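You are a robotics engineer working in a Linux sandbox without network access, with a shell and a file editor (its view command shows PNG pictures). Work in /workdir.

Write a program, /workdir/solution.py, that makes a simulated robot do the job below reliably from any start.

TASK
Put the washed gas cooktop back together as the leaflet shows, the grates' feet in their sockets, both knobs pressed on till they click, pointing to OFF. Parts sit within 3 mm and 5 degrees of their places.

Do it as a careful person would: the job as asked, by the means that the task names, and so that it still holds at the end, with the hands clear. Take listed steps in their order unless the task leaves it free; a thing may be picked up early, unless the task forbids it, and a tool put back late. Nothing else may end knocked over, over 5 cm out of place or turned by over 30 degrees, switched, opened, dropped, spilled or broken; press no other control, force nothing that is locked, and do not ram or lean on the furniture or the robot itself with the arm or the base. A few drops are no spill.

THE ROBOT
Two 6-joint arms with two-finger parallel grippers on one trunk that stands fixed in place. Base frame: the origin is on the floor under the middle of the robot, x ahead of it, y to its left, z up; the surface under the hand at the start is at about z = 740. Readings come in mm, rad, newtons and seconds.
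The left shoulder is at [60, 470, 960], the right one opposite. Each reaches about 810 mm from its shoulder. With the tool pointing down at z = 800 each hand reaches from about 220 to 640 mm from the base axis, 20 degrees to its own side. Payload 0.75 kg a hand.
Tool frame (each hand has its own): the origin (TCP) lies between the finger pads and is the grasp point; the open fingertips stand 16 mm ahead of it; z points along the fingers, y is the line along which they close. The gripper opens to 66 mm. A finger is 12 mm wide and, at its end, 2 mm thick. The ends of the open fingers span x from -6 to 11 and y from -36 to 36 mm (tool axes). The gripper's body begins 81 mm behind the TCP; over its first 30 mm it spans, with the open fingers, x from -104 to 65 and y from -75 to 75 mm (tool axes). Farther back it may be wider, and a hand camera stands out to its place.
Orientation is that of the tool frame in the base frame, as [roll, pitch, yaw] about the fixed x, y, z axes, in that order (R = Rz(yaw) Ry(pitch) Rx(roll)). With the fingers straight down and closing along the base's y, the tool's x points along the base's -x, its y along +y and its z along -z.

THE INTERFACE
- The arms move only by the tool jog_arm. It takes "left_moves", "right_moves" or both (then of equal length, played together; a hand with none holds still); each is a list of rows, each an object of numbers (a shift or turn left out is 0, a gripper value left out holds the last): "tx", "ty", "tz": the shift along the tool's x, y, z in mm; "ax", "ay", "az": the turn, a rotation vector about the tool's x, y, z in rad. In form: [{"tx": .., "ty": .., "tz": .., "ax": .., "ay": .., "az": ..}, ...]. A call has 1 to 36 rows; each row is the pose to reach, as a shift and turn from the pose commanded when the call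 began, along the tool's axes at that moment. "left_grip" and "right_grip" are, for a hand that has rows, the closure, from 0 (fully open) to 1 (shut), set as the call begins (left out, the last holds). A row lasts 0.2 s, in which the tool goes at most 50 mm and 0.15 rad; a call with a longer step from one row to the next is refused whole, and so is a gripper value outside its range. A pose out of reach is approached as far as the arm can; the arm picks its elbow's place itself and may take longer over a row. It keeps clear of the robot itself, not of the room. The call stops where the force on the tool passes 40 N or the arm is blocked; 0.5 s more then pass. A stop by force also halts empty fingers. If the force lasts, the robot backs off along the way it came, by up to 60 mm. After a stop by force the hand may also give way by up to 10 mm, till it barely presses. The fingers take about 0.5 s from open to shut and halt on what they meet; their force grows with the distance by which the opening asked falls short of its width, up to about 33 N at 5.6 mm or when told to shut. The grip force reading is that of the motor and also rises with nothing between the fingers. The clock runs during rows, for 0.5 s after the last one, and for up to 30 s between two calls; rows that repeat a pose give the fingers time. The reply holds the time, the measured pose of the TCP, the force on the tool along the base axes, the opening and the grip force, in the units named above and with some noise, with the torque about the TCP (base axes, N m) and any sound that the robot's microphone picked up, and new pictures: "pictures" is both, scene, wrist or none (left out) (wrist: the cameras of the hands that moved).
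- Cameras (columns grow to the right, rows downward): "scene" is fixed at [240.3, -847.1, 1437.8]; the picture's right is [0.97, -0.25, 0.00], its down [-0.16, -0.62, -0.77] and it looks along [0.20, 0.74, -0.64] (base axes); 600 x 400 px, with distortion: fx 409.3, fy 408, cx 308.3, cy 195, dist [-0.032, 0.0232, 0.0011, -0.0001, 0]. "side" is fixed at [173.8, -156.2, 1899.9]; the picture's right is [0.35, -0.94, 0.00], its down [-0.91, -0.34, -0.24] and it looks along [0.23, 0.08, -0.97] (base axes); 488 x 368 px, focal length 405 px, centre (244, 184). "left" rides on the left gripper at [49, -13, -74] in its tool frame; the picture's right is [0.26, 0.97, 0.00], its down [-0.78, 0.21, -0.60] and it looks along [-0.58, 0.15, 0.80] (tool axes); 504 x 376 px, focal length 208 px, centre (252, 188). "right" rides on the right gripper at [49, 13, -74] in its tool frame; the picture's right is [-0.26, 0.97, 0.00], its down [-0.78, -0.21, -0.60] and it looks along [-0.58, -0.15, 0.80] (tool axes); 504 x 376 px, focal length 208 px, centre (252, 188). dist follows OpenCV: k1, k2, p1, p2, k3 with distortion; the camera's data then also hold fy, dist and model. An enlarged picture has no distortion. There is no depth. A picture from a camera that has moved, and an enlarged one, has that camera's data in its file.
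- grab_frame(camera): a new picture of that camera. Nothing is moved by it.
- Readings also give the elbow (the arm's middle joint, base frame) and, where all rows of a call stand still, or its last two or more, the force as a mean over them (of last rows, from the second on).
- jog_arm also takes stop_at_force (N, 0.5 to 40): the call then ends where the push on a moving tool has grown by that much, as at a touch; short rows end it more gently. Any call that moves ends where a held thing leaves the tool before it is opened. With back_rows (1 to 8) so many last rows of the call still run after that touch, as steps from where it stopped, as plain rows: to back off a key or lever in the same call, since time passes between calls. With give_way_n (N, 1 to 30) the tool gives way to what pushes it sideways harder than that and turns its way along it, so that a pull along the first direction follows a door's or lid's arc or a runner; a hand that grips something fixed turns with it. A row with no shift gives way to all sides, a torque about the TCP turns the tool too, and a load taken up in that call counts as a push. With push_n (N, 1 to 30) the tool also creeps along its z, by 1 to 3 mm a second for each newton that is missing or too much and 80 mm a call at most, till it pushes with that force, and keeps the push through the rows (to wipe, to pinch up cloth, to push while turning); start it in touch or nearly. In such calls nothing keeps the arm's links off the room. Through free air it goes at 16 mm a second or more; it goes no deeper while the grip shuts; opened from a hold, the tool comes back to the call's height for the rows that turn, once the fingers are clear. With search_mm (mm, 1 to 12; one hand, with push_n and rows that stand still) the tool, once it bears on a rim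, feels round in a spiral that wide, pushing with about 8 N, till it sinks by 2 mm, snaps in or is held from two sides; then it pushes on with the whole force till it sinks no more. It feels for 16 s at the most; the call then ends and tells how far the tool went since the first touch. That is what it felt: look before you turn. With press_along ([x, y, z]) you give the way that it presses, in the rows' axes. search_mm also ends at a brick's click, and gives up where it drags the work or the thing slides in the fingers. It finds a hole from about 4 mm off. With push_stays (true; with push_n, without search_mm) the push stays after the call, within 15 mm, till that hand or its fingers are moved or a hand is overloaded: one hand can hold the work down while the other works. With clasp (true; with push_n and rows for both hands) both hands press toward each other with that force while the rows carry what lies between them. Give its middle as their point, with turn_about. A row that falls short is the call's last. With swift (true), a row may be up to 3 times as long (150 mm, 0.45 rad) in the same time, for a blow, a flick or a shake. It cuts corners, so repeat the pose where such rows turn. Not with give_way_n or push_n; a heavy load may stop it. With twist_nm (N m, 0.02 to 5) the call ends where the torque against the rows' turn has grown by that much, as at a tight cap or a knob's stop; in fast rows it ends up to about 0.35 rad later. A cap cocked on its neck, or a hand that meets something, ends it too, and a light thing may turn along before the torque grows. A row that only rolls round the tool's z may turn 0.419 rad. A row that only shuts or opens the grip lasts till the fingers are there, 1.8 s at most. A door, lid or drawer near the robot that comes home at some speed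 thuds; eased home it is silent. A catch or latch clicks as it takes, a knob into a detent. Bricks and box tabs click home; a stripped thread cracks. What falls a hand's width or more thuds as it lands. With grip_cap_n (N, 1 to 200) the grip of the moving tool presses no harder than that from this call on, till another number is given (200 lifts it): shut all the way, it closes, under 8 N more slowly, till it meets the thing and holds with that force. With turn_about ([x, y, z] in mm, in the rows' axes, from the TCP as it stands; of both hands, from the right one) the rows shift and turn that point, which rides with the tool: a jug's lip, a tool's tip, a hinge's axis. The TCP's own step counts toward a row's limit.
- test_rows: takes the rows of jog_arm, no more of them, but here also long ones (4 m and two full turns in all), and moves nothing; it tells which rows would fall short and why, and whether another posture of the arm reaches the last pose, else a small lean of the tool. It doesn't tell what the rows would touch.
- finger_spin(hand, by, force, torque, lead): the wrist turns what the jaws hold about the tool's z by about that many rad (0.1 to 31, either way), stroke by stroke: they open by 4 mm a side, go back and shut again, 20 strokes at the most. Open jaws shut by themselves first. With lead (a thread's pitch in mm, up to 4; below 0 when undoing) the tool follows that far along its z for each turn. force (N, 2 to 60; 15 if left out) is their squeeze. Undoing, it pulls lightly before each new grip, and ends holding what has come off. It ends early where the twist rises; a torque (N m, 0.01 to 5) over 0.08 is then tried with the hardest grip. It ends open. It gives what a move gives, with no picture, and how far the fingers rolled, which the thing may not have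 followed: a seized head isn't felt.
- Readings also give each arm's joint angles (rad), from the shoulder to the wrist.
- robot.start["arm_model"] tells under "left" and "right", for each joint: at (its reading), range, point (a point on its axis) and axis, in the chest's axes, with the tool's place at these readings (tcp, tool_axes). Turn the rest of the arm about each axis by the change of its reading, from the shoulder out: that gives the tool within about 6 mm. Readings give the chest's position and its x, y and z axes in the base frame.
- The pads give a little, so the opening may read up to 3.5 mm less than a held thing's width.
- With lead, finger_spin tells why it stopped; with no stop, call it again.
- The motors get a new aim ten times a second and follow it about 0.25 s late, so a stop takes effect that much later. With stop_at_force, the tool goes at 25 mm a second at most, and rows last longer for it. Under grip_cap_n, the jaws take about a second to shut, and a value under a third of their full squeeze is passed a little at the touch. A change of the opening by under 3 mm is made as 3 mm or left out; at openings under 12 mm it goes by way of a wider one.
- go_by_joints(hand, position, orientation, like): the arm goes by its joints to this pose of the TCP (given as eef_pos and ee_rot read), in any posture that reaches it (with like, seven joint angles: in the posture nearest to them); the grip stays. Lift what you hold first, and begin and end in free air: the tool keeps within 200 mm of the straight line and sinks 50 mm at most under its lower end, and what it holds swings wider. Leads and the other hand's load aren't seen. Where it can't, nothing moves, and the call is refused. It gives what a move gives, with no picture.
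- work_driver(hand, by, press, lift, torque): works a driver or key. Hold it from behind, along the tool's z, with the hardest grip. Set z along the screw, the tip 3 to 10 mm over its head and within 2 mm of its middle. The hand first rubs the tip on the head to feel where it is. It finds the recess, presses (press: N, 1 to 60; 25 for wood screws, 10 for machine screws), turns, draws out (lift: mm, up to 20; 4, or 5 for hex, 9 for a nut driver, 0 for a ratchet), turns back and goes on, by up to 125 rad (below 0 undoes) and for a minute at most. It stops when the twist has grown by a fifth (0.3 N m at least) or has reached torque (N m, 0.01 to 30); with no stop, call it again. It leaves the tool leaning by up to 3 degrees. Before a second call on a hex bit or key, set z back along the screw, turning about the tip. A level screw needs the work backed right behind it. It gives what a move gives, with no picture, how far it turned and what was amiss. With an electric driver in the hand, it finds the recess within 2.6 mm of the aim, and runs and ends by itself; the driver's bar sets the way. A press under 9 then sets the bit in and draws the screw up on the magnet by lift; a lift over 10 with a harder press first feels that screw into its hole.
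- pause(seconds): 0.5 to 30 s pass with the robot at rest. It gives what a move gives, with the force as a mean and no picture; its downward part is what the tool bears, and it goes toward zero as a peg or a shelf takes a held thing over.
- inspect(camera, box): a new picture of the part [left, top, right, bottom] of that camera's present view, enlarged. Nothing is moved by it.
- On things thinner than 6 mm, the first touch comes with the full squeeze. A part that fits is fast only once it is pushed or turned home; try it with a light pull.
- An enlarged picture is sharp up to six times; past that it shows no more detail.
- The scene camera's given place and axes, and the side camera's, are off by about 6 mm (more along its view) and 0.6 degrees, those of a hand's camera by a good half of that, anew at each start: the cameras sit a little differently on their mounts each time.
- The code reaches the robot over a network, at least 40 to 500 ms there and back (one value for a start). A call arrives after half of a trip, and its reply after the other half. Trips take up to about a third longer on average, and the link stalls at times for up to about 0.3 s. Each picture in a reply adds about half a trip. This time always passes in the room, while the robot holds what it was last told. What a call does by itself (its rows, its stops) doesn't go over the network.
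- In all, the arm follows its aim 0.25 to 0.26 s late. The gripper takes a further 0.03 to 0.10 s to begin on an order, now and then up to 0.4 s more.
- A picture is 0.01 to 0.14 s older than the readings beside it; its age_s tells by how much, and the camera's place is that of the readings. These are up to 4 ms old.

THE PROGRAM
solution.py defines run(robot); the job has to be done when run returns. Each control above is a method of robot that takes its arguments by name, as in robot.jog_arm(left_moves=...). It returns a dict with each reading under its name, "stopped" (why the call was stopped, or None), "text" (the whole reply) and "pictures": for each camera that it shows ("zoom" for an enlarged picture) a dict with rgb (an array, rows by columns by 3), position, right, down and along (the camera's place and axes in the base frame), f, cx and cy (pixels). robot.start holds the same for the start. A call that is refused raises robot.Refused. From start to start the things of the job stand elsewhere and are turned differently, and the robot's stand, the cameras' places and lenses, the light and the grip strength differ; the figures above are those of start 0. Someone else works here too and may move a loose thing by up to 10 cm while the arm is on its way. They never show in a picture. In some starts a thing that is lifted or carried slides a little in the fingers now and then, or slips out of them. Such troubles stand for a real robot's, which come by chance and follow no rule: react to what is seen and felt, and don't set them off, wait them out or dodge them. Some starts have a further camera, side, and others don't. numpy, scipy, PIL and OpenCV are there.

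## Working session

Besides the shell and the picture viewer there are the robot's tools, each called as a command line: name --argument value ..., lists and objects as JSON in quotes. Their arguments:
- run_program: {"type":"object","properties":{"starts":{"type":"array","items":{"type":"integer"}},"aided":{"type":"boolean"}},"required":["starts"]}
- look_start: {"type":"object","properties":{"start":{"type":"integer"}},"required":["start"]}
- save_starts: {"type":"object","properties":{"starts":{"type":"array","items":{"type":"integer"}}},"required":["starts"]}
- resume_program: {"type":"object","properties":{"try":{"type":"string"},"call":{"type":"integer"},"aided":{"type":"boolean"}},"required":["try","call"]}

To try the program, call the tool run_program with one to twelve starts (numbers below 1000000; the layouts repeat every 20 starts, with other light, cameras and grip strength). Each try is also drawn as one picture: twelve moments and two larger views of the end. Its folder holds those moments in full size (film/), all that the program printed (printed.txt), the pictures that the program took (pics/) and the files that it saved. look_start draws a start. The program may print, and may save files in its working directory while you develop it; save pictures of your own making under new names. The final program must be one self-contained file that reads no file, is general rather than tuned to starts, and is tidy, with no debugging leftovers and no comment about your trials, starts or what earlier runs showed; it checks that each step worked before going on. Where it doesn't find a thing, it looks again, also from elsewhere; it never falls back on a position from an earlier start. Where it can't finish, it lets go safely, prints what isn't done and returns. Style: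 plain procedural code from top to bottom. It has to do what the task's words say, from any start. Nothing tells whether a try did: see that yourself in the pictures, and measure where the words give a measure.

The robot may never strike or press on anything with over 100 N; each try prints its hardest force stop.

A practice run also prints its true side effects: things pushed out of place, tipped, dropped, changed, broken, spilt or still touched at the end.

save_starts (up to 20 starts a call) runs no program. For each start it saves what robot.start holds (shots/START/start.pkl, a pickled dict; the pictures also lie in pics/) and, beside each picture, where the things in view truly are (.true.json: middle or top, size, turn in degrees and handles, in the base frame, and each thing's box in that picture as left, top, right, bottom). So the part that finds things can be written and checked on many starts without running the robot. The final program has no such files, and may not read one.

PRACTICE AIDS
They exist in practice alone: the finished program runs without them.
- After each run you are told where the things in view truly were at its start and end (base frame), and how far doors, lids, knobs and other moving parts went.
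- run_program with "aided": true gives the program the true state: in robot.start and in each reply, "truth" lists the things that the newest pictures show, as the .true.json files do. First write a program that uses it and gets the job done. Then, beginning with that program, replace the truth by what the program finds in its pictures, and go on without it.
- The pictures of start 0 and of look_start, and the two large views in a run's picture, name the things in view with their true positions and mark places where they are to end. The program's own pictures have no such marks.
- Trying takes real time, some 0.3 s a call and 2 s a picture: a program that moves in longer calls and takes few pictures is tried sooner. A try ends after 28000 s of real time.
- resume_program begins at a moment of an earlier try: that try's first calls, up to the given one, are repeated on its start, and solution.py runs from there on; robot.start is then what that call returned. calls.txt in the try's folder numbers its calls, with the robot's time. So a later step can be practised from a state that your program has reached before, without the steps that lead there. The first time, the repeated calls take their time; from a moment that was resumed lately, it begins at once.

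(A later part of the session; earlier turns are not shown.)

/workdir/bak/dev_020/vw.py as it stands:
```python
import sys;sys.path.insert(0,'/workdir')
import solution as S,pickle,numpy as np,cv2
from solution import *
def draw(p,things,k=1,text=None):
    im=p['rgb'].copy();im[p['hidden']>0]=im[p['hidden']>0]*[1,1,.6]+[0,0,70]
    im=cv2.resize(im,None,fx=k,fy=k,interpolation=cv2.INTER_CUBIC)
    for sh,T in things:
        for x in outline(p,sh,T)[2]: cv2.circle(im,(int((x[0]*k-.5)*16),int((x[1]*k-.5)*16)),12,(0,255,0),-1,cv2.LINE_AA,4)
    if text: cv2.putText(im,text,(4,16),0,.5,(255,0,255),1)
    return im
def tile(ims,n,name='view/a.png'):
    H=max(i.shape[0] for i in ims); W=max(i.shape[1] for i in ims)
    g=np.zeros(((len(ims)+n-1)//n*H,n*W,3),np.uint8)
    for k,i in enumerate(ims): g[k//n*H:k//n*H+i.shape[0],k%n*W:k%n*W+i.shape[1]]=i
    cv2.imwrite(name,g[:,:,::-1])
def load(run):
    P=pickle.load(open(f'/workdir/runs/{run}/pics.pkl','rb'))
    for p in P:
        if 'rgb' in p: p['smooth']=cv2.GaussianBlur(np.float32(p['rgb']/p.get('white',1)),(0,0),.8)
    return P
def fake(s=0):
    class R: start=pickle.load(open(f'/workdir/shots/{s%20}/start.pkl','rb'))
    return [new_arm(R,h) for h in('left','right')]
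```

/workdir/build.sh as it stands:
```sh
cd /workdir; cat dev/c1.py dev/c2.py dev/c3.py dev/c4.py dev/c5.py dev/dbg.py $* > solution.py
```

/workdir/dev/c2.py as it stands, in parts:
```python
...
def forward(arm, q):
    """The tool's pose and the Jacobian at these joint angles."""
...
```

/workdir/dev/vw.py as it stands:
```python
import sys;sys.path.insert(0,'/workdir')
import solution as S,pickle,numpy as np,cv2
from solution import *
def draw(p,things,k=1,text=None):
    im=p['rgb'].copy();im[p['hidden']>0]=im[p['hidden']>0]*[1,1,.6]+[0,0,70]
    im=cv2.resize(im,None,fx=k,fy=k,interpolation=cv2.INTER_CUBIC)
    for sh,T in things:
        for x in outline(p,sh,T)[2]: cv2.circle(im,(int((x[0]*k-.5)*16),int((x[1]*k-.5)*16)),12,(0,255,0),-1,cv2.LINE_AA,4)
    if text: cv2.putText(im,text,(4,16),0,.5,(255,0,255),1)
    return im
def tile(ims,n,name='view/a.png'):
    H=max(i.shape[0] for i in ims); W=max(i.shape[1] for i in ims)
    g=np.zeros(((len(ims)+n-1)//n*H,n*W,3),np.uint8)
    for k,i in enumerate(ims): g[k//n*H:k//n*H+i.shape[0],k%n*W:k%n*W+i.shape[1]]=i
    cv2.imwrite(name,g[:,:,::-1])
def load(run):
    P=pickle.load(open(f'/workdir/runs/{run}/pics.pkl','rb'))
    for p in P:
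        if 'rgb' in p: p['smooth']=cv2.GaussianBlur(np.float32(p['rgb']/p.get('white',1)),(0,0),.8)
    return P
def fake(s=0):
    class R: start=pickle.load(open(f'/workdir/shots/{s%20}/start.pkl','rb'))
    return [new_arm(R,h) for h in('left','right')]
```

run_program --starts '[6,25,16,17]' --aided true

```text
start 6: the program ran to its end; ended at 1630 s after 640 calls; force stops 0; side effects: none; picture: runs/024_start6/film.png
truly, at the start (base frame, mm): gas cooktop middle [547.0, 150.0, 782.0], turned -90.0 degrees; drip bowl middle [440.0, 441.0, 750.0], turned 84.0 degrees; large burner head middle [426.0, -104.0, 753.0], turned -109.0 degrees; large burner cap middle [358.0, 178.0, 747.0], turned -100.0 degrees; pan grate middle [688.0, 479.0, 768.0], turned 2.0 degrees; drip bowl middle [436.0, -231.0, 750.0], turned 90.0 degrees; small burner head middle [349.0, 313.0, 753.0], turned -17.0 degrees; small burner cap middle [338.0, 58.0, 747.0], turned -12.0 degrees; pan grate middle [640.0, -220.0, 768.0], turned 74.0 degrees; burner knob middle [350.0, 571.0, 753.0], turned 24.0 degrees; burner knob middle [425.0, -392.0, 753.0], turned -156.0 degrees
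truly, at the end (base frame, mm): gas cooktop middle [547.0, 150.0, 782.0], turned -90.0 degrees; drip bowl middle [566.0, 250.0, 812.0], turned 98.0 degrees; large burner head middle [565.0, 250.0, 825.0], turned -132.0 degrees; large burner cap middle [565.0, 250.0, 839.0], turned -112.0 degrees; pan grate middle [688.0, 479.0, 768.0], turned 2.0 degrees; drip bowl middle [566.0, 49.0, 812.0], turned -143.0 degrees; small burner head middle [565.0, 50.0, 825.0], turned 45.0 degrees; small burner cap middle [565.0, 50.0, 839.0], turned -61.0 degrees; pan grate middle [640.0, -220.0, 768.0], turned 74.0 degrees; burner knob middle [438.0, 250.0, 817.0], turned -90.0 degrees; burner knob middle [425.0, -392.0, 753.0], turned -156.0 degrees
Trying again: dropped on purpose.
Trying again: the drip bowl is not to be seen.
FAILED the drip bowl could not be put in its place
Trying again: dropped on purpose.
Trying again: dropped on purpose.
Trying again: dropped on purpose.
Trying again: dropped on purpose.
Trying again: dropped on purpose.
Not done: drip bowl (right), pan grate (left), pan grate (right), burner knob (right).

start 25: the program ran to its end; ended at 1884 s after 625 calls; force stops 0; side effects: none; picture: runs/024_start25/film.png
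truly, at the start (base frame, mm): gas cooktop middle [586.0, -101.0, 782.0], turned -90.0 degrees; drip bowl middle [413.0, 269.0, 750.0], turned 21.0 degrees; large burner head middle [369.0, -278.0, 753.0], turned 139.0 degrees; large burner cap middle [334.0, -43.0, 747.0], turned 78.0 degrees; pan grate middle [631.0, 352.0, 768.0], turned 9.0 degrees; drip bowl middle [388.0, -452.0, 750.0], turned -82.0 degrees; small burner head middle [321.0, 38.0, 753.0], turned 9.0 degrees; small burner cap middle [339.0, -181.0, 747.0], turned -87.0 degrees; pan grate middle [679.0, -488.0, 768.0], turned -158.0 degrees; burner knob middle [558.0, 179.0, 753.0], turned -44.0 degrees; burner knob middle [510.0, -650.0, 753.0], turned -119.0 degrees
truly, at the end (base frame, mm): gas cooktop middle [586.0, -101.0, 782.0], turned -90.0 degrees; drip bowl middle [605.0, -2.0, 812.0], turned -77.0 degrees; large burner head middle [604.0, -2.0, 825.0], turned -135.0 degrees; large burner cap middle [604.0, -2.0, 839.0], turned 161.0 degrees; pan grate middle [631.0, 352.0, 768.0], turned 9.0 degrees; drip bowl middle [606.0, -201.0, 812.0], turned 133.0 degrees; small burner head middle [322.0, 62.0, 755.0], turned -1.0 degrees; small burner cap middle [605.0, -201.0, 831.0], turned -142.0 degrees; pan grate middle [679.0, -488.0, 768.0], turned -158.0 degrees; burner knob middle [309.0, 191.0, 753.0], turned -91.0 degrees; burner knob middle [510.0, -650.0, 753.0], turned -119.0 degrees
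Trying again: dropped on purpose.
Trying again: dropped on purpose.
Trying again: dropped on purpose.
Trying again: the small burner head is not where it was.
Trying again: the small burner head is not where it was.
Trying again: the small burner head is not where it was.
Trying again: the small burner head is not where it was.
Trying again: the small burner head is not where it was.
Trying again: the small burner head is not where it was.
Trying again: the small burner head is not where it was.
Trying again: the small burner head is not where it was.
Trying again: the small burner head is not where it was.
Trying again: the small burner head is not where it was.
Trying again: the small burner head is not where it was.
Trying again: the small burner head is not where it was.
Trying again: the small burner head is not where it was.
FAILED the small burner head could not be put in its place
Trying again: dropped on purpose.
Trying again: dropped on purpose.
Trying again: dropped on purpose.
Trying again: the burner knob is not to be seen.
FAILED the burner knob could not be put in its place
Not done: small burner head (right), pan grate (left), pan grate (right), burner knob (left), burner knob (right).

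start 16: the program ran to its end; ended at 3643 s after 1520 calls; force stops 0; side effects: gh head large on the floor; picture: runs/024_start16/film.png
truly, at the start (base frame, mm): gas cooktop middle [523.0, 0.0, 782.0], turned -93.0 degrees; drip bowl middle [361.0, 315.0, 750.0], turned -84.0 degrees; large burner head middle [302.0, -150.0, 753.0], turned -63.0 degrees; large burner cap middle [318.0, 38.0, 747.0], turned -105.0 degrees; pan grate middle [653.0, 378.0, 768.0], turned 28.0 degrees; drip bowl middle [362.0, -311.0, 750.0], turned -117.0 degrees; small burner head middle [285.0, 154.0, 753.0], turned -17.0 degrees; small burner cap middle [290.0, -66.0, 747.0], turned 169.0 degrees; pan grate middle [576.0, -363.0, 768.0], turned 59.0 degrees; burner knob middle [483.0, 320.0, 753.0], turned 56.0 degrees; burner knob middle [409.0, -495.0, 753.0], turned 149.0 degrees
truly, at the end (base frame, mm): gas cooktop middle [523.0, 0.0, 782.0], turned -93.0 degrees; drip bowl middle [546.0, 99.0, 812.0], turned 168.0 degrees; large burner head middle [618.0, -1060.0, 13.0], turned 38.0 degrees; large burner cap middle [544.0, 100.0, 831.0], turned -114.0 degrees; pan grate middle [653.0, 378.0, 768.0], turned 28.0 degrees; drip bowl middle [535.0, -101.0, 812.0], turned 57.0 degrees; small burner head middle [239.0, 128.0, 761.0], turned -166.0 degrees; small burner cap middle [537.0, -100.0, 831.0], turned 49.0 degrees; pan grate middle [576.0, -363.0, 768.0], turned 59.0 degrees; burner knob middle [528.0, 390.0, 753.0], turned -135.0 degrees; burner knob middle [409.0, -495.0, 753.0], turned 149.0 degrees
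Trying again: dropped on purpose.
Trying again: dropped on purpose.
Trying again: the large burner head is not to be seen.
FAILED the large burner head could not be put in its place
Trying again: the small burner head has slipped out of the fingers.
Trying again: dropped on purpose.
Trying again: the small burner head is not to be seen.
FAILED the small burner head could not be put in its place
Trying again: dropped on purpose.
FAILED the large burner cap could not be put in its place
Trying again: dropped on purpose.
Trying again: the small burner cap has slipped out of the fingers.
FAILED the small burner cap could not be put in its place
Trying again: dropped on purpose.
Trying again: the burner knob is not to be seen.
FAILED the burner knob could not be put in its place
Not done: large burner head (left), small burner head (right), large burner cap (left), small burner cap (right), pan grate (left), pan grate (right), burner knob (left), burner knob (right).

start 17: the program ran to its end; ended at 3319 s after 1258 calls; force stops 0; side effects: none; picture: runs/024_start17/film.png
truly, at the start (base frame, mm): gas cooktop middle [519.0, 37.0, 782.0], turned -89.0 degrees; drip bowl middle [350.0, 393.0, 750.0], turned -102.0 degrees; large burner head middle [284.0, -102.0, 753.0], turned -68.0 degrees; large burner cap middle [313.0, 66.0, 747.0], turned -83.0 degrees; pan grate middle [596.0, 472.0, 768.0], turned 141.0 degrees; drip bowl middle [379.0, -267.0, 750.0], turned -90.0 degrees; small burner head middle [291.0, 162.0, 753.0], turned -85.0 degrees; small burner cap middle [279.0, -11.0, 747.0], turned -60.0 degrees; pan grate middle [551.0, -280.0, 768.0], turned 173.0 degrees; burner knob middle [403.0, 562.0, 753.0], turned -166.0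 degrees; burner knob middle [336.0, -427.0, 753.0], turned -93.0 degrees
truly, at the end (base frame, mm): 
Trying again: dropped on purpose.
Trying again: dropped on purpose.
Trying again: dropped on purpose.
Trying again: the fingers do not get round the small burner head.
Trying again: the fingers do not get round the small burner head.
Trying again: the small burner head is not where it was.
Trying again: the small burner head is not where it was.
Trying again: the fingers do not get round the small burner head.
Trying again: the fingers do not get round the small burner head.
Trying again: the fingers do not get round the small burner head.
Trying again: the fingers do not get round the small burner head.
Trying again: the fingers do not get round the small burner head.
Trying again: the fingers do not get round the small burner head.
Trying again: the fingers do not get round the small burner head.
Trying again: the fingers do not get round the small burner head.
Trying again: the fingers do not get round the small burner head.
FAILED the small burner head could not be put in its place
Trying again: dropped on purpose.
Trying again: the fingers do not get round the small burner cap.
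Trying again: the fingers do not get round the small burner cap.
Trying again: the fingers do not get round the small burner cap.
Trying again: the fingers do not get round the small burner cap.
Trying again: the fingers do not get round the small burner cap.
Trying again: the fingers do not get round the small burner cap.
Trying again: the fingers do not get round the small burner cap.
Trying again: the fingers do not get round the small burner cap.
Trying again: the fingers do not get round the small burner cap.
Trying again: the fingers do not get round the small burner cap.
Trying again: the fingers do not get round the small burner cap.
Trying again: the fingers do not get round the small burner cap.
Trying again: the fingers do not get round the small burner cap.
Trying again: the fingers do not get round the small burner cap.
FAILED the small burner cap could not be put in its place
Trying again: dropped on purpose.
Trying again: the burner knob is not to be seen.
FAILED the burner knob could not be put in its place
Not done: small burner head (right), small burner cap (right), pan grate (left), pan grate (right), burner knob (left), burner knob (right).
```

```bash
cd /workdir; for s in 6 25 16 17; do echo == $s; grep "lying\|TROUBLE\|FAILED\|^drip\|^large\|^small\|^burner\|fingers\|calibrated" runs/024_start$s/trace.txt | cut -c1-130 | awk 'NR<=52'; done
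```

```text
== 6
fingers 1.0 [-3.  -1.6 -0.8]
fingers 1.0 [-3.8  0.3  3.5]
calibrated 12 [ 1.1 -0.7  0.8 -3.4  0.7 -2.3] [ 0.2 -0.6  0.9  0.1  0.1 -1.2] [530.9 149.3] -90.16 3.92
drip bowl left left 0.13 6.0 (61.7, 0, 2.5) seat t 130.1
drip bowl right right 7.65 38.0 (61.7, 0, 2.5) seat t 201.1
TROUBLE dropped on purpose 253.6
    lying drip bowl [53. 57. 84.] [553.2  45.5 818.5] 20.73 ['steel', 'steel', 'steel']
    lying drip bowl [28. 33. 38.] [422.7  -6.  794.5] 34.86 ['steel', 'steel', 'steel']
    lying drip bowl [24. 31. 36.] [429.7 211.2 709.7] 47.39 ['steel', 'steel', 'steel']
    lying drip bowl [24. 30. 46.] [431.4 -12.6 709.4] 43.28 ['steel', 'steel', 'steel']
    lying drip bowl [54. 71. 84.] [708.9  15.5 755.4] 44.8 ['wood', 'wood', 'wood']
TROUBLE the drip bowl is not to be seen 476.5
    lying drip bowl [49. 57. 88.] [553.1  45.  817.9] 20.45 ['steel', 'steel', 'steel']
    lying drip bowl [24. 28. 49.] [427.5 -40.7 760.4] 47.25 ['steel', 'steel', 'steel']
    lying drip bowl [41. 42. 49.] [546.3  18.7 849. ] 38.61 ['steel', 'steel', 'steel']
    lying drip bowl [41. 47. 54.] [604.9  61.4 813.1] 39.89 ['steel', 'steel', 'steel']
    lying drip bowl [26. 67. 80.] [558.8 277.3 853.5] 31.96 ['steel', 'steel', None]
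FAILED the drip bowl could not be put in its place
large burner head left right 10.0 14.0 (0, 0, 58) set down t 707.9
TROUBLE dropped on purpose 758.7
large burner head left right 9.98 14.0 (0, 0, 58) set down t 768.0
large burner head left left 1.1 18.0 (0, 0, 58) seat t 845.4
small burner head right left 5.77 22.0 (0, 0, 44) seat t 928.5
TROUBLE dropped on purpose 972.7
    lying small burner head [75. 82. 95.] [335.  321.  743.7] 41.41 ['brass', 'brass', 'brass']
small burner head right left 3.74 38.0 (0, 0, 44) seat t 992.4
large burner cap left left 0.12 6.0 (0, 0, 58) seat t 1106.4
TROUBLE dropped on purpose 1140.9
large burner cap left left 0.17 6.0 (0, 0, 58) seat t 1150.3
small burner cap right left 2.73 26.0 (0, 0, 44) seat t 1229.1
TROUBLE dropped on purpose 1282.1
    lying small burner cap [59. 83. 92.] [561.2  62.9 836.7] 3.43 ['black', 'black', 'black']
small burner cap right left 1.71 30.0 (0, 0, 44) seat t 1300.5
burner knob left left 2.93 2.0 (0, 0, 14) seat t 1441.8
TROUBLE dropped on purpose 1499.4
burner knob left left 5.01 2.0 (0, -1.5707963267948966, 34) seat t 1521.7
== 25
fingers 1.0 [-5.3 -0.5  7. ]
fingers 1.0 [ 4.2  4.6 -0.2]
calibrated 12 [-1.1  0.7 -0.8  1.7 -1.3 -0.3] [ 1.3  0.3 -0.3 -4.5 -0.4  4.4] [ 578.5 -106. ] -89.94 3.25
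drip bowl left left 8.71 38.0 (-61.7, 0, 2.5) seat t 145.3
drip bowl right right 0.58 6.0 (-61.7, 0, 2.5) seat t 238.7
TROUBLE dropped on purpose 290.3
    lying drip bowl [73. 78. 83.] [ 598.8 -207.   817.5] 20.13 ['steel', 'steel', 'steel']
drip bowl right right 0.11 10.0 (-61.7, 0, 2.5) seat t 311.5
large burner head left right 12.24 42.0 (0, 0, 58) seat t 404.2
TROUBLE dropped on purpose 448.3
large burner head left right 11.85 42.0 (0, 0, 58) seat t 461.1
small burner head right right 0.4 18.0 (0, 0, 44) seat t 542.5
TROUBLE dropped on purpose 582.5
small burner head right right 0.4 18.0 (0, 0, 44) seat t 601.2
TROUBLE the small burner head is not where it was 617.1
small burner head right right 0.4 18.0 (0, 0, 44) seat t 636.9
TROUBLE the small burner head is not where it was 652.5
small burner head right right 0.4 18.0 (0, 0, 44) seat t 671.9
TROUBLE the small burner head is not where it was 687.6
small burner head right right 0.4 18.0 (0, 0, 44) seat t 706.9
TROUBLE the small burner head is not where it was 722.8
small burner head right right 0.4 18.0 (0, 0, 44) seat t 742.2
TROUBLE the small burner head is not where it was 757.9
small burner head right right 0.4 18.0 (0, 0, 44) seat t 777.5
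TROUBLE the small burner head is not where it was 795.9
small burner head right right 0.4 18.0 (0, 0, 44) seat t 816.4
TROUBLE the small burner head is not where it was 835.1
small burner head right right 0.4 18.0 (0, 0, 44) seat t 855.6
TROUBLE the small burner head is not where it was 871.5
small burner head right right 0.4 18.0 (0, 0, 44) seat t 891.0
TROUBLE the small burner head is not where it was 909.5
small burner head right right 0.4 18.0 (0, 0, 44) seat t 930.2
TROUBLE the small burner head is not where it was 945.9
small burner head right right 0.4 18.0 (0, 0, 44) seat t 965.3
TROUBLE the small burner head is not where it was 980.9
small burner head right right 0.4 18.0 (0, 0, 44) seat t 1000.3
TROUBLE the small burner head is not where it was 1016.2
small burner head right right 0.4 18.0 (0, 0, 44) seat t 1035.8
TROUBLE the small burner head is not where it was 1054.2
FAILED the small burner head could not be put in its place
large burner cap left left 8.66 42.0 (0, 0, 58) seat t 1060.2
TROUBLE dropped on purpose 1120.6
large burner cap left left 8.83 42.0 (0, 0, 58) seat t 1141.5
small burner cap right right 1.42 14.0 (0, 0, 44) seat t 1255.3
TROUBLE dropped on purpose 1310.5
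    lying small burner cap [85. 93. 97.] [ 617.1 -201.9  822.7] 2.81 ['black', 'black', 'black']
small burner cap right right 0.47 18.0 (0, 0, 44) seat t 1330.4
burner knob left left 3.98 26.0 (0, 0, 14) seat t 1420.2
TROUBLE dropped on purpose 1469.5
    lying burner knob [13. 20. 23.] [585.4 254.5 746.3] 6.98 ['wood', 'wood', 'wood']
    lying burner knob [58. 61. 71.] [319.4 193.5 736.3] 28.09 ['red', 'red', 'red']
TROUBLE the burner knob is not to be seen 1655.2
== 16
fingers 1.0 [ 3.1 -3.1 -6.9]
fingers 1.0 [-0.7 -1.2 -1.2]
calibrated 12 [-0.7  0.   0.1  0.8 -1.1  0.3] [-1.  -0.2  0.2  1.4  1.5  0.7] [509.5  -3.2] -93.6 0.95
drip bowl left left 0.64 6.0 (-61.7, 0, 2.5) seat t 122.6
drip bowl right right 0.41 6.0 (61.7, 0, 2.5) seat t 228.8
TROUBLE dropped on purpose 281.6
    lying drip bowl [65. 79. 80.] [ 524.3 -111.7  818.3] 20.43 ['steel', 'steel', 'steel']
drip bowl right right 0.1 10.0 (61.7, 0, 2.5) seat t 300.5
large burner head left left 2.01 30.0 (0, 0, 58) seat t 405.5
TROUBLE dropped on purpose 452.8
    lying large burner head [32. 39. 48.] [294.6 -76.8 718.6] 32.46 ['wood', 'steel', 'black']
TROUBLE the large burner head is not to be seen 598.9
    lying large burner head [29. 29. 50.] [287.9 -75.1 726.4] 28.44 ['steel', 'steel', 'black']
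FAILED the large burner head could not be put in its place
small burner head right right 1.93 30.0 (0, 0, 44) seat t 732.0
TROUBLE the small burner head has slipped out of the fingers 766.6
small burner head right right 1.61 26.0 (0, 0, 44) seat t 786.8
TROUBLE dropped on purpose 844.9
    lying small burner head [29. 44. 75.] [236.1 138.9 761.7] 44.36 ['wood', 'wood', 'brass']
    lying small burner head [42. 56. 96.] [234.9 133.5 749.7] 50.96 ['brass', 'wood', 'brass']
TROUBLE the small burner head is not to be seen 1006.7
    lying small burner head [24. 54. 74.] [236.6 139.4 762.8] 44.43 ['wood', 'wood', 'brass']
    lying small burner head [42. 54. 83.] [235.1 133.5 749.2] 48.97 ['brass', 'wood', 'brass']
FAILED the small burner head could not be put in its place
large burner cap left left 0.76 18.0 (0, 0, 58) seat t 1159.4
TROUBLE dropped on purpose 1199.8
large burner cap left left 0.67 18.0 (0, 0, 58) seat t 1209.5
large burner cap left left 0.61 22.0 (0, 0, 58) seat t 1289.8
large burner cap left left 0.61 22.0 (0, 0, 58) seat t 1363.2
large burner cap left left 0.61 22.0 (0, 0, 58) seat t 1439.4
large burner cap left left 0.62 22.0 (0, 0, 58) seat t 1509.8
large burner cap left left 0.61 22.0 (0, 0, 58) seat t 1576.0
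large burner cap left left 0.61 22.0 (0, 0, 58) seat t 1651.8
large burner cap left left 0.61 22.0 (0, 0, 58) seat t 1721.2
large burner cap left left 0.61 22.0 (0, 0, 58) seat t 1793.8
large burner cap left left 0.61 22.0 (0, 0, 58) seat t 1857.9
large burner cap left left 0.61 22.0 (0, 0, 58) seat t 1954.3
large burner cap left left 0.61 22.0 (0, 0, 58) seat t 2029.9
large burner cap left left 0.61 22.0 (0, 0, 58) seat t 2099.7
FAILED the large burner cap could not be put in its place
small burner cap right right 0.52 14.0 (0, 0, 44) seat t 2178.3
TROUBLE dropped on purpose 2225.9
    lying small burner cap [ 82.  97. 100.] [ 542.2 -111.   823.8] 1.26 ['black', 'black', 'black']
small burner cap right right 0.3 18.0 (0, 0, 44) seat t 2243.5
small burner cap right right 0.3 18.0 (0, 0, 44) seat t 2320.9
small burner cap right right 0.3 18.0 (0, 0, 44) seat t 2393.0
small burner cap right right 0.3 18.0 (0, 0, 44) seat t 2468.7
small burner cap right right 0.3 18.0 (0, 0, 44) seat t 2544.0
small burner cap right right 0.3 18.0 (0, 0, 44) seat t 2610.4
small burner cap right right 0.3 18.0 (0, 0, 44) seat t 2688.9
small burner cap right right 0.3 18.0 (0, 0, 44) seat t 2770.2
small burner cap right right 0.3 18.0 (0, 0, 44) seat t 2855.0
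== 17
fingers 1.0 [-5.1 -2.4  0.4]
fingers 1.0 [ 0.1 -1.3  6.1]
calibrated 12 [-2.5  0.7 -0.8  5.3 -2.7 -2.1] [-0.8 -0.1 -0.4  1.1  0.1 -3.1] [513.4  33.7] -89.8 2.34
drip bowl left left 0.44 2.0 (61.7, 0, 2.5) seat t 120.0
drip bowl right right 1.0 10.0 (61.7, 0, 2.5) seat t 208.2
TROUBLE dropped on purpose 255.8
    lying drip bowl [68. 78. 78.] [544.4 -58.5 820.1] 19.84 ['steel', 'steel', 'steel']
drip bowl right right 3.11 34.0 (61.7, 0, 2.5) seat t 275.3
large burner head left left 0.4 18.0 (0, 0, 58) seat t 360.6
TROUBLE dropped on purpose 404.9
large burner head left left 0.79 22.0 (0, 0, 58) seat t 433.1
small burner head right right 2.78 34.0 (0, 0, 44) seat t 526.7
TROUBLE dropped on purpose 575.7
small burner head right right 1.87 30.0 (0, 0, 44) seat t 598.9
TROUBLE the fingers do not get round the small burner head 683.3
small burner head right right 1.77 26.0 (0, 0, 44) seat t 689.0
TROUBLE the fingers do not get round the small burner head 762.6
small burner head right right 1.75 26.0 (0, 0, 44) seat t 768.4
TROUBLE the small burner head is not where it was 827.4
small burner head right right 1.26 26.0 (0, 0, 44) seat t 847.2
TROUBLE the small burner head is not where it was 898.8
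small burner head right right 1.21 26.0 (0, 0, 44) seat t 918.9
TROUBLE the fingers do not get round the small burner head 994.0
small burner head right right 1.15 26.0 (0, 0, 44) seat t 1000.5
TROUBLE the fingers do not get round the small burner head 1044.2
small burner head right right 1.14 26.0 (0, 0, 44) seat t 1049.9
TROUBLE the fingers do not get round the small burner head 1115.6
small burner head right right 1.14 26.0 (0, 0, 44) seat t 1121.7
TROUBLE the fingers do not get round the small burner head 1189.7
small burner head right right 106.05 30.0 (0, 0, 44) seat t 1196.2
TROUBLE the fingers do not get round the small burner head 1268.6
small burner head right right 1.15 26.0 (0, 0, 44) seat t 1274.9
TROUBLE the fingers do not get round the small burner head 1319.0
small burner head right right 1.14 26.0 (0, 0, 44) seat t 1324.6
TROUBLE the fingers do not get round the small burner head 1396.3
small burner head right right 1.15 26.0 (0, 0, 44) seat t 1402.2
TROUBLE the fingers do not get round the small burner head 1475.9
small burner head right right 1.04 22.0 (0, 0, 44) seat t 1481.8
TROUBLE the fingers do not get round the small burner head 1555.8
FAILED the small burner head could not be put in its place
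large burner cap left left 0.3 14.0 (0, 0, 58) seat t 1561.8
TROUBLE dropped on purpose 1609.8
large burner cap left left 0.26 14.0 (0, 0, 58) seat t 1619.2
small burner cap right right 1.33 22.0 (0, 0, 44) seat t 1688.0
TROUBLE the fingers do not get round the small burner cap 1771.8
small burner cap right right 7.65 22.0 (0, 0, 44) seat t 1777.7
TROUBLE the fingers do not get round the small burner cap 1851.7
small burner cap right right 12.19 22.0 (0, 0, 44) seat t 1857.6
TROUBLE the fingers do not get round the small burner cap 1934.7
small burner cap right right 1.39 22.0 (0, 0, 44) seat t 1940.5
TROUBLE the fingers do not get round the small burner cap 2014.5
small burner cap right right 15.44 22.0 (0, 0, 44) seat t 2020.2
```

```bash
cd /workdir && awk '/^small burner cap/{f++} f==1' runs/024_start17/trace.txt | head -20; cat dev/a8.py; python3 dev/a8.py 024_start17 1688 1775
```

```text
small burner cap right right 1.33 22.0 (0, 0, 44) seat t 1688.0
    look 1.0 [ 0.2 -3.5 -0.9] [ 0.  0. -0.]
    look 1.0 [ 0.6 -0.3 -1.1] [-0.  -0.1  0. ]
    look 1.0 [ 0.9  0.  -1.1] [ 0.  -0.1  0. ]
TROUBLE the fingers do not get round the small burner cap 1771.8
from vw import *
import sys
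L=pickle.load(open(f'/workdir/runs/{sys.argv[1]}/log.pkl','rb'))
a,b=float(sys.argv[2]),float(sys.argv[3])
A={x['name']:x for x in fake(int(sys.argv[1].split('start')[1]))}
np.set_printoptions(precision=1,suppress=True,linewidth=220)
for l in L:
    if a<=l['t']<=b:
        arm=A[l['hand']]
        print(round(l['t'],1),l['hand'][0],'q',np.degrees(l['q']),'q-aim mrad',(1000*(l['q']-l['aim'])).round().astype(int),'tcp',forward(arm,l['q'])[0][:3,3],'F',l['force'],l['opening'],l['heard'],(l['stopped'] or '')[:50])
1688.0 l q [-32.7  52.5  43.1  -3.8  74.1  -3.6] q-aim mrad [ 1 54  7  1  4 -4] tcp [538.6 147.1 921.2] F [ 0.5 -1.  -3.4] 65.9 [] 
1694.2 l q [ 11.7 -21.9 105.5  -6.9  88.9  11.2] q-aim mrad [ 0 21 -2 -1  0 -1] tcp [ 270.7  489.  1080.6] F [ 3.3 -0.4  1.6] 65.9 [] 
1695.8 r q [-12.2 -22.1  99.7   3.3  92.4  -8.3] q-aim mrad [-65   4 -96  49 110 -40] tcp [ 270.1 -503.4 1111.7] F [ 1.4 -0.7 -0.4] 60.8 [] 
1702.2 r q [ 71.2  38.6  75.2 -22.   53.   68.3] q-aim mrad [ -3 -65 -64  51  98 -47] tcp [282.7  -0.9 894.4] F [0.5 0.7 1.8] 60.8 [] 
1702.9 r q [ 71.2  38.6  75.2 -22.   52.9  68.3] q-aim mrad [ -3 -65 -64  50  97 -46] tcp [282.6  -0.9 894.2] F [0.7 1.3 3.1] 60.8 [] 
1705.0 r q [ 71.1  42.8  79.4 -25.1  44.8  72.8] q-aim mrad [ -2 -84 -31  56  80 -49] tcp [282.8  -3.6 840.7] F [0.8 0.9 1.9] 60.8 [] 
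1705.7 r q [ 71.1  42.8  79.5 -25.2  44.8  72.9] q-aim mrad [ -1 -84 -30  55  78 -47] tcp [282.5  -3.8 840.3] F [0.6 1.2 2.6] 60.8 [] 
1708.8 r q [ 71.2  42.9  80.  -25.7  44.6  73.4] q-aim mrad [  0 -60 -33  59  77 -51] tcp [282.2  -6.2 837.9] F [ 0.5 -0.8 -0.8] 60.8 [] 
1711.7 r q [ 71.3  42.8  80.5 -26.8  44.5  74.3] q-aim mrad [  1 -61 -37  54  79 -44] tcp [283.1  -8.1 837. ] F [ 0.2  1.7 -1.2] 60.8 [] 
1714.7 r q [ 71.3  42.8  80.9 -27.   44.6  74.4] q-aim mrad [  2 -61 -39  59  81 -52] tcp [282.8 -11.1 835. ] F [1.7 4.5 0. ] 60.8 [] 
1717.7 r q [ 71.3  42.7  81.8 -27.6  44.3  75. ] q-aim mrad [  3 -61 -32  58  76 -50] tcp [282.1 -15.2 831.4] F [ 1.3  2.4 -0.6] 60.8 [] 
1720.6 r q [ 71.3  42.7  82.1 -27.9  44.1  75.5] q-aim mrad [  3 -61 -32  61  76 -51] tcp [282.7 -15.9 831.1] F [ 0.6  0.4 -0.4] 60.8 [] 
1723.6 r q [ 71.3  42.7  82.1 -27.9  44.2  75.5] q-aim mrad [  4 -60 -36  67  82 -58] tcp [282.8 -16.3 831.1] F [0.6 4.  0. ] 60.8 [] 
1726.5 r q [ 71.2  42.6  82.6 -28.5  43.8  75.8] q-aim mrad [  3 -61 -31  64  73 -55] tcp [283.7 -18.5 829.5] F [ 0.6  4.5 -0.5] 60.8 [] 
1729.5 r q [ 71.   42.6  82.6 -28.4  43.6  75.7] q-aim mrad [  1 -61 -32  70  77 -62] tcp [284.5 -18.2 829.8] F [-0.4  0.1 -0.5] 60.8 [] 
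1732.5 r q [ 71.1  42.6  82.6 -28.5  43.7  75.5] q-aim mrad [  0 -60 -35  74  81 -63] tcp [284.8 -17.9 830.3] F [ 0.6  0.  -0.6] 60.8 [] 
1735.4 r q [ 71.1  42.5  82.7 -28.8  43.7  75.5] q-aim mrad [  0 -61 -35  74  80 -61] tcp [285.3 -18.5 830.5] F [ 0.6  3.2 -0.1] 60.8 [] 
1738.4 r q [ 71.1  42.5  82.3 -28.1  43.5  74.3] q-aim mrad [ -1 -60 -27  62  76 -56] tcp [284.  -15.6 831.5] F [-1.2 -1.9 -1.5] 60.8 [] 
1741.4 r q [ 71.2  42.5  81.5 -27.3  43.5  74. ] q-aim mrad [ -1 -61 -31  59  77 -50] tcp [283.5 -10.4 835.5] F [ 0.5 -1.6 -0.9] 60.8 [] 
1744.3 r q [ 71.3  42.5  81.3 -26.9  44.1  73.3] q-aim mrad [  0 -61 -30  55  81 -48] tcp [282.3 -10.9 836.2] F [-0.9  0.6 -1. ] 60.8 [] 
1747.3 r q [ 71.2  42.4  80.9 -26.3  44.2  72.8] q-aim mrad [  0 -60 -34  59  81 -49] tcp [281.9  -9.1 837.6] F [-0.4  1.6 -1.6] 60.8 [] 
1750.2 r q [ 71.2  42.4  80.8 -26.1  44.5  72.7] q-aim mrad [  1 -60 -38  62  82 -49] tcp [281.7  -9.4 837.9] F [-0.6 -1.3 -1.6] 60.8 [] 
1753.2 r q [ 71.1  42.4  81.1 -26.3  44.5  72.4] q-aim mrad [  0 -61 -36  60  79 -51] tcp [282.3 -10.9 837.3] F [ 1.1  3.2 -1. ] 60.8 [] 
1756.2 r q [ 71.1  42.4  81.1 -26.3  44.5  72.5] q-aim mrad [ -1 -61 -35  59  80 -53] tcp [282.2 -11.  837.4] F [ 1.5  2.4 -1.1] 60.8 [] 
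1756.9 r q [ 71.1  42.4  81.1 -26.3  44.5  72.5] q-aim mrad [ -1 -61 -35  59  80 -53] tcp [282.2 -11.  837.4] F [0.3 2.9 0.2] 60.8 [] 
1760.0 r q [ 71.2  42.3  81.3 -27.1  44.4  73.1] q-aim mrad [  0 -60 -40  57  80 -50] tcp [283.3 -12.1 837.2] F [ 0.6  3.7 -1.1] 60.8 [] 
1762.9 r q [ 71.2  42.3  81.8 -27.3  44.4  73.1] q-aim mrad [  0 -61 -38  64  80 -59] tcp [283.1 -15.2 835.1] F [0.9 3.  0.2] 60.8 [] 
1765.9 r q [ 71.2  42.2  82.4 -28.   44.3  73.5] q-aim mrad [  0 -61 -34  63  77 -53] tcp [283.3 -18.1 833.1] F [ 0.3  3.4 -1. ] 60.8 [] 
1768.8 r q [ 71.1  42.1  82.7 -28.4  44.1  73.7] q-aim mrad [  0 -62 -34  66  77 -57] tcp [284.  -18.7 833.2] F [ 0.1  1.9 -0.2] 60.8 [] 
1771.8 r q [ 71.1  42.2  82.5 -28.7  44.3  73.7] q-aim mrad [  0 -59 -40  70  82 -60] tcp [284.9 -18.7 833.3] F [ 1.3  3.4 -0.2] 60.8 [] 
1773.4 r q [ 71.2  39.8  79.5 -25.5  49.4  70.7] q-aim mrad [  1 -33 -48  55  90 -53] tcp [284.2 -13.9 865.7] F [-0.5 -1.  -3.8] 60.8 [] 
1774.9 r q [ 71.2  39.7  79.4 -25.7  49.3  71. ] q-aim mrad [  1 -35 -48  52  89 -48] tcp [285.  -13.6 866.7] F [ 1.2  3.6 -2.2] 65.9 [] 
```

View /workdir/runs/024_start17/film.png

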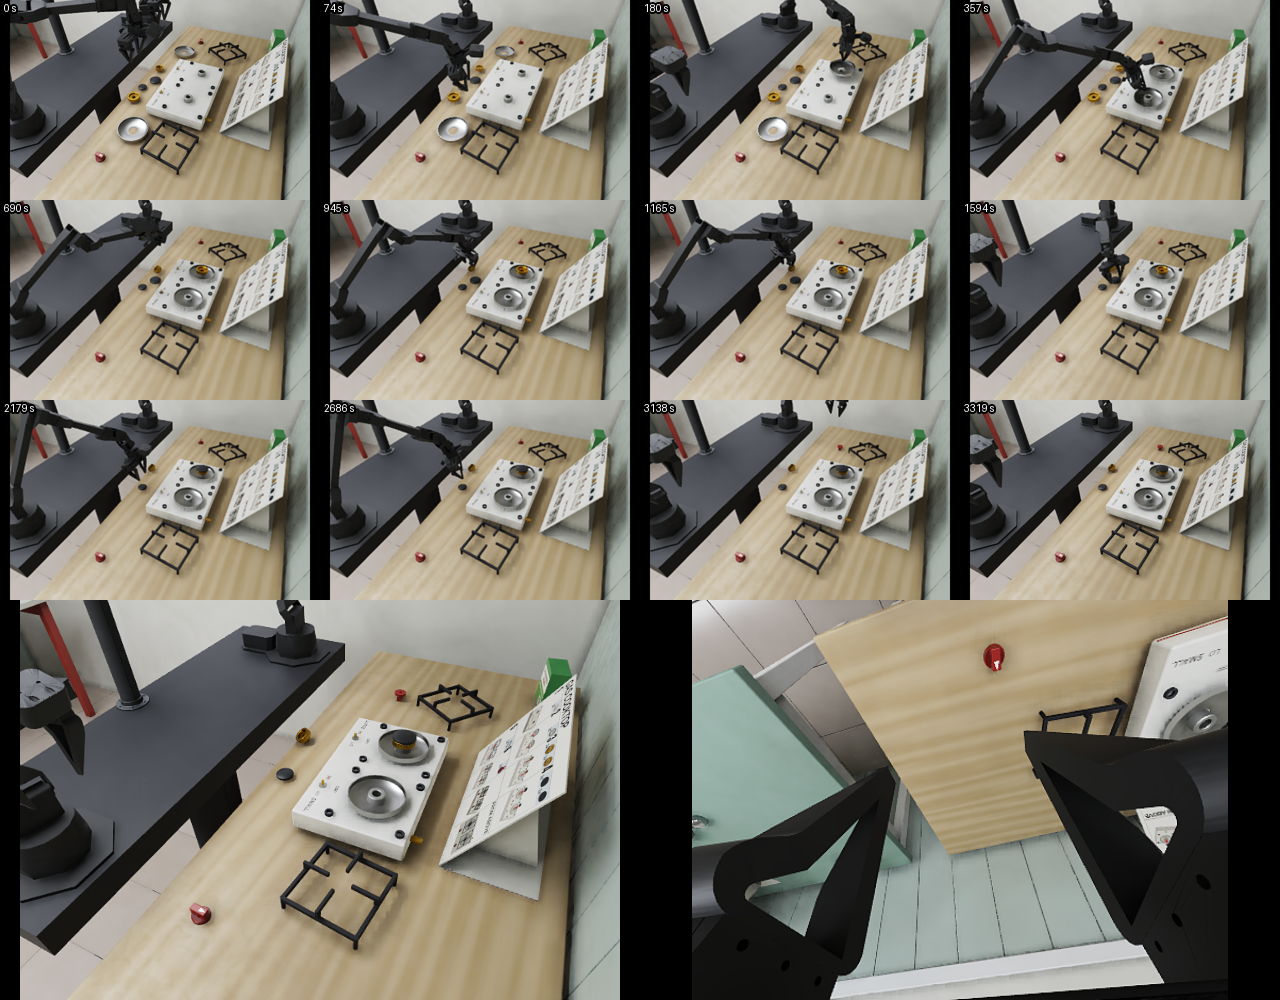

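```bash
cd /workdir && python3 dev/a8.py 024_start17 560 640 | cut -c1-170; grep -n "" runs/024_start17/calls.txt | sed -n 255,275p; ls runs/024_start17
```

```text
562.8 r q [ 68.1  72.7  42.4  10.6  32.2 -16.2] q-aim mrad [ 1 13  4  1  0  0] tcp [292.5 161.5 757.7] F [-3.5 -8.3  3.1] 61.2 [] 
564.8 r q [ 68.1  72.7  42.2  10.6  32.4 -16.4] q-aim mrad [ 1 15  1  0  4 -4] tcp [292.4 161.5 757.6] F [ 0.4 -0.1  2.4] 42.1 [] 
565.5 r q [ 68.1  72.8  42.2  10.5  32.4 -16.3] q-aim mrad [ 1 15  1 -1  4 -1] tcp [292.4 161.6 757.6] F [-0.1  0.2  4. ] 42.1 [] 
568.4 r q [ 68.2  67.4  42.4   8.9  38.1 -14.4] q-aim mrad [ 1 59  6 -1 -4 -1] tcp [292.1 160.4 808.1] F [ 3.3  7.4 -4.8] 42.1 [] 
569.1 r q [ 68.2  67.4  42.4   8.9  38.1 -14.4] q-aim mrad [ 1 59  6 -1 -3 -1] tcp [292.1 160.4 808.3] F [ 3.3  7.5 -4.5] 42.1 [] 
573.8 r q [ 77.1  72.8  40.1 -42.3  41.   34.6] q-aim mrad [-30  -1  19 111 -63 -97] tcp [295.2 163.  785.6] F [-0.8 -2.   0.3] 42.1 [] 
575.7 r q [ 77.3  73.   39.9 -43.2  41.1  35.4] q-aim mrad [-27   2  15  93 -61 -83] tcp [295.6 164.  786.4] F [-0.2 -2.4  1.7] 65.9 [] 
576.7 r q [ 75.9  72.9  39.9 -36.5  38.6  29.1] q-aim mrad [ -23    9    5  118  -43 -110] tcp [295.9 165.9 781.2] F [-1.7 -4.5  2.8] 65.9 [] 
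578.0 r q [ 75.9  72.9  40.  -36.6  38.3  29.3] q-aim mrad [ -24    8    7  116  -49 -106] tcp [296.2 166.4 781.4] F [-1.7 -3.9  2. ] 65.9 [] 
580.6 r q [ 74.   66.   39.3 -24.4  42.8  16.4] q-aim mrad [ -33   57   -5  131  -32 -117] tcp [300.8 165.6 846.9] F [-0.4 -0.5 -3.7] 65.9 [] 
588.5 r q [-1.3 -5.7 99.5  0.9 77.2 -8.3] q-aim mrad [ -14  213 -108   31  -23  -60] tcp [ 360.4 -473.5 1047.4] F [ 5.6 -0.6  1.4] 65.9 [] 
590.2 r q [-7.7 -9.9 99.6  1.3 84.5 -8. ] q-aim mrad [ 12 218 -97  14 -29 -35] tcp [ 325.8 -501.5 1063.9] F [ 3.  -0.4 -0.4] 65.9 [] 
594.4 l q [-48.7   5.1 103.2  -5.2  71.8   2. ] q-aim mrad [-1 -1 14  2  5 -1] tcp [253.  224.4 971.4] F [-3.3  3.9 -0.4] 65.9 [] 
595.2 l q [-48.7   5.1 103.2  -5.2  71.8   2. ] q-aim mrad [-1  0 13  2  5 -2] tcp [253.1 224.2 971.5] F [-3.3  4.  -2.3] 65.9 [] 
598.1 l q [-59.   11.9  95.3  -2.6  73.9 -60.2] q-aim mrad [ 2  0 14 -1 -7  9] tcp [230.7 168.8 971.5] F [-2.4  5.4 -2.3] 65.9 [] 
598.9 l q [-59.   11.9  95.2  -2.6  73.9 -60.2] q-aim mrad [ 2  0 13 -1 -6  9] tcp [230.8 168.7 971.7] F [-3.3  5.9 -1.1] 65.9 [] 
605.3 l q [ 11.7 -21.9 105.7  -6.9  88.8  11.3] q-aim mrad [ 0 21  1  0 -1  1] tcp [ 270.3  489.1 1079.7] F [4.2 0.8 1.4] 65.9 [] 
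606.9 r q [ -7.8 -10.4  99.6   1.3  84.5  -7.6] q-aim mrad [ 10 209 -97  14 -28 -28] tcp [ 324.7 -501.8 1066.5] F [ 2.1  0.  -0.4] 60.8 [] 
613.9 r q [66.8 64.9 38.5  9.1 47.8 -9.8] q-aim mrad [ -36   33  -51  121   46 -116] tcp [300.3 151.  846.9] F [0.5 2.2 2.5] 60.8 [] 
614.6 r q [66.8 64.9 38.6  9.1 47.8 -9.8] q-aim mrad [ -36   33  -49  121   45 -117] tcp [300.2 150.9 846.5] F [0.6 1.4 2.2] 60.8 [] 
616.1 r q [ 67.2  69.2  39.4  10.   43.8 -11. ] q-aim mrad [ -32   33  -48  140   41 -137] tcp [295.  150.9 798.2] F [1.2 2.1 1.2] 60.8 [] 
616.8 r q [ 67.2  69.2  39.5  10.   43.8 -11. ] q-aim mrad [ -32   32  -47  140   40 -137] tcp [294.9 150.8 797.9] F [0.9 1.1 1.9] 60.8 [] 
620.3 r q [ 68.5  69.9  40.3  12.6  42.1 -14.5] q-aim mrad [ -31   31  -46  125   44 -121] tcp [275.9 157.6 788.4] F [-0.7 -2.4  3.3] 61.2 [] 
623.2 r q [ 68.7  70.   40.3  15.   42.4 -17.9] q-aim mrad [ -30   33  -47  122   47 -119] tcp [267.6 159.7 787.6] F [-1.2 -3.8  2.4] 61.2 [] 
626.2 r q [ 68.9  70.   40.4  17.2  42.7 -20.8] q-aim mrad [ -29   34  -44  118   51 -112] tcp [261.  161.1 787.5] F [-2.1 -5.   1.4] 60.8 [] 
629.1 r q [ 68.9  70.1  40.3  19.2  42.9 -23.7] q-aim mrad [ -29   35  -42  115   53 -110] tcp [256.5 162.7 787.9] F [0.6 1.8 0.9] 60.8 [] 
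632.1 r q [ 68.9  70.3  39.9  20.9  43.4 -26.1] q-aim mrad [ -29   38  -44  110   60 -102] tcp [252.7 164.4 789. ] F [-1.3 -4.2  1.3] 60.8 [] 
635.1 r q [ 68.9  70.1  40.2  22.9  43.1 -28.6] q-aim mrad [ -28   36  -35  114   52 -104] tcp [249.1 166.7 791.1] F [-3.1 -6.5  1.6] 60.8 [] 
638.0 r q [ 68.9  70.2  39.6  24.7  43.4 -31. ] q-aim mrad [ -27   37  -40  112   56 -103] tcp [245.8 170.1 795.1] F [-2.6 -6.3  1.1] 60.8 [] 
255:255 649.9 s jog_arm
256:256 652.8 s jog_arm
257:257 655.8 s jog_arm
258:258 658.8 s jog_arm
259:259 661.7 s jog_arm
260:260 664.7 s jog_arm
261:261 667.6 s jog_arm
262:262 668.4 s jog_arm
263:263 671.4 s jog_arm
264:264 674.4 s jog_arm
265:265 677.4 s jog_arm
266:266 680.3 s jog_arm
267:267 683.3 s jog_arm
268:268 684.2 s jog_arm
269:269 686.2 s jog_arm
270:270 689.0 s jog_arm
271:271 690.4 s jog_arm
272:272 693.4 s jog_arm
273:273 694.1 s jog_arm
274:274 695.6 s jog_arm
275:275 696.4 s jog_arm
calls.txt
film
film.png
log.pkl
pics
pics.pkl
printed.txt
solution.py
trace.txt
```

```bash
cd /workdir && grep -n " 57[0-9]\.\| 56[89]\." runs/024_start17/calls.txt; cp solution.py /tmp/sol_exp.py; cat > solution.py <<'E'
def run(robot):
    print(robot.start['text'])
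E
```

```text
226:226 568.4 s jog_arm
227:227 569.1 s jog_arm
228:228 573.8 s jog_arm
229:229 575.7 s jog_arm
230:230 576.7 s jog_arm
231:231 578.0 s jog_arm
```

resume_program --try "024_start17" --call 228 --aided true

```text
start 17: the program ran to its end; ended at 574 s after 0 calls; force stops 0; side effects: gh head small is still touched; picture: runs/025_start17/film.png
truly, at the start (base frame, mm): gas cooktop middle [519.0, 37.0, 782.0], turned -89.0 degrees; drip bowl middle [350.0, 393.0, 750.0], turned -102.0 degrees; large burner head middle [284.0, -102.0, 753.0], turned -68.0 degrees; large burner cap middle [313.0, 66.0, 747.0], turned -83.0 degrees; pan grate middle [596.0, 472.0, 768.0], turned 141.0 degrees; drip bowl middle [379.0, -267.0, 750.0], turned -90.0 degrees; small burner head middle [291.0, 162.0, 753.0], turned -85.0 degrees; small burner cap middle [279.0, -11.0, 747.0], turned -60.0 degrees; pan grate middle [551.0, -280.0, 768.0], turned 173.0 degrees; burner knob middle [403.0, 562.0, 753.0], turned -166.0 degrees; burner knob middle [336.0, -427.0, 753.0], turned -93.0 degrees
truly, at the end (base frame, mm): gas cooktop middle [519.0, 37.0, 782.0], turned -89.0 degrees; drip bowl middle [536.0, 137.0, 812.0], turned -40.0 degrees; large burner head middle [536.0, 137.0, 825.0], turned -19.0 degrees; large burner cap middle [313.0, 66.0, 747.0], turned -83.0 degrees; pan grate middle [596.0, 472.0, 768.0], turned 141.0 degrees; drip bowl middle [539.0, -61.0, 812.0], turned -50.0 degrees; small burner head middle [296.0, 161.0, 780.0], turned -101.0 degrees; small burner cap middle [279.0, -11.0, 747.0], turned -60.0 degrees; pan grate middle [551.0, -280.0, 768.0], turned 173.0 degrees; burner knob middle [403.0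, 562.0, 753.0], turned -166.0 degrees; burner knob middle [336.0, -427.0, 753.0], turned -93.0 degrees
time: 573.8
left_eef_pos: [268.6, 488.5, 1080.5]
left_ee_rot: [-3.051, 0.152, -3.135]
left_wrist_force: [2.0, 0.7, 0.6]
left_torque: [0.04, 0.01, -0.01]
left_opening: 65.9
left_grasp_force: 0.0
left_joint angles: [-0.201, -0.585, 0.0, 2.042, 0.117, 1.553, -0.195]
left_elbow: [-54.0, 447.0, 1243.1]
right_eef_pos: [295.2, 163.3, 785.6]
right_ee_rot: [-2.686, 0.6, -1.798]
right_wrist_force: [-0.1, -2.2, -0.6]
right_torque: [0.01, 0.05, 0.01]
right_opening: 42.1
right_grasp_force: 33.0
right_joint angles: [1.346, 1.075, 0.0, 0.894, -0.738, 0.717, 0.604]
right_elbow: [125.2, -184.9, 1049.9]
right hand out of reach, approached as far as the arm can: row 20 (row 20: the arm would meet the robot's body; short by 5.0 mm and 0.07 rad)
right joints allow a turn about the tool's z of: [2.443, -0.349]
chest position: [-0.2, -0.1, 960.1]
chest axes: [[1.0, 0.0, 0.0], [0.0, 1.0, 0.0], [0.0, 0.0, 1.0]]
```

```bash
cd /workdir && sh build.sh && cat > dev/a29.py <<'E'
from vw import *
import glob,os
np.set_printoptions(precision=0,suppress=True,linewidth=220)
A={x['name']:x for x in fake(0)}
for r in sorted(glob.glob('runs/*')):
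    if not os.path.exists(r+'/log.pkl') or r<'runs/012': continue
    L=pickle.load(open(r+'/log.pkl','rb'))
    for i,l in enumerate(L):
        if l['stopped'] and 'held thing' in l['stopped']:
            j=i
            while j and L[j].get('held'): j-=1
            n=sum(1 for a,b in zip(L[:i],L[1:i+1]) if b.get('held') and not a.get('held'))
            p=lambda e:forward(A[e['hand']],e['q'])[0][:3,3]
            print(r[5:],l.get('held'),'grip#',n,'t since grip %.1f'%(l['t']-L[j]['t']),'calls',[round(e['t']-L[j]['t'],1) for e in L[j+1:i+1]][:6],'from',p(L[j]),'at',p(l)-p(L[j]),l['stopped'][:20],l['heard'])
E
python3 dev/a29.py
```

```text
018_start2 small burner head grip# 6 t since grip 2.8 calls [2.8] from [316. 141. 767.] at [-1. -1. 39.] stopped in row 7 (ri []
019_start10 large burner head grip# 3 t since grip 5.9 calls [3.4, 5.9] from [ 404. -390.  762.] at [ -3.  -2. 162.] stopped in row 4 (ri []
019_start10 large burner head grip# 4 t since grip 2.9 calls [2.9] from [ 390. -377.  762.] at [-1. -1. 35.] stopped in row 7 (ri []
019_start10 large burner cap grip# 8 t since grip 2.8 calls [2.8] from [ 343. -258.  757.] at [-1. -1. 30.] stopped in row 6 (ri []
021_start21 drip bowl grip# 1 t since grip 2.5 calls [2.5] from [402. 500. 766.] at [ 0. -0. 28.] stopped in row 5 (le []
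021_start46 drip bowl grip# 2 t since grip 2.9 calls [2.9] from [ 473. -180.  770.] at [ 0.  1. 47.] stopped in row 8 (ri []
024_start16 small burner head grip# 5 t since grip 3.5 calls [0.8, 3.5] from [280. 161. 765.] at [ 0. -1. 40.] stopped in row 9 (ri []
024_start16 small burner cap grip# 33 t since grip 3.9 calls [0.8, 3.9] from [532. -96. 846.] at [-0. -1. 50.] stopped in row 10 (r []
```

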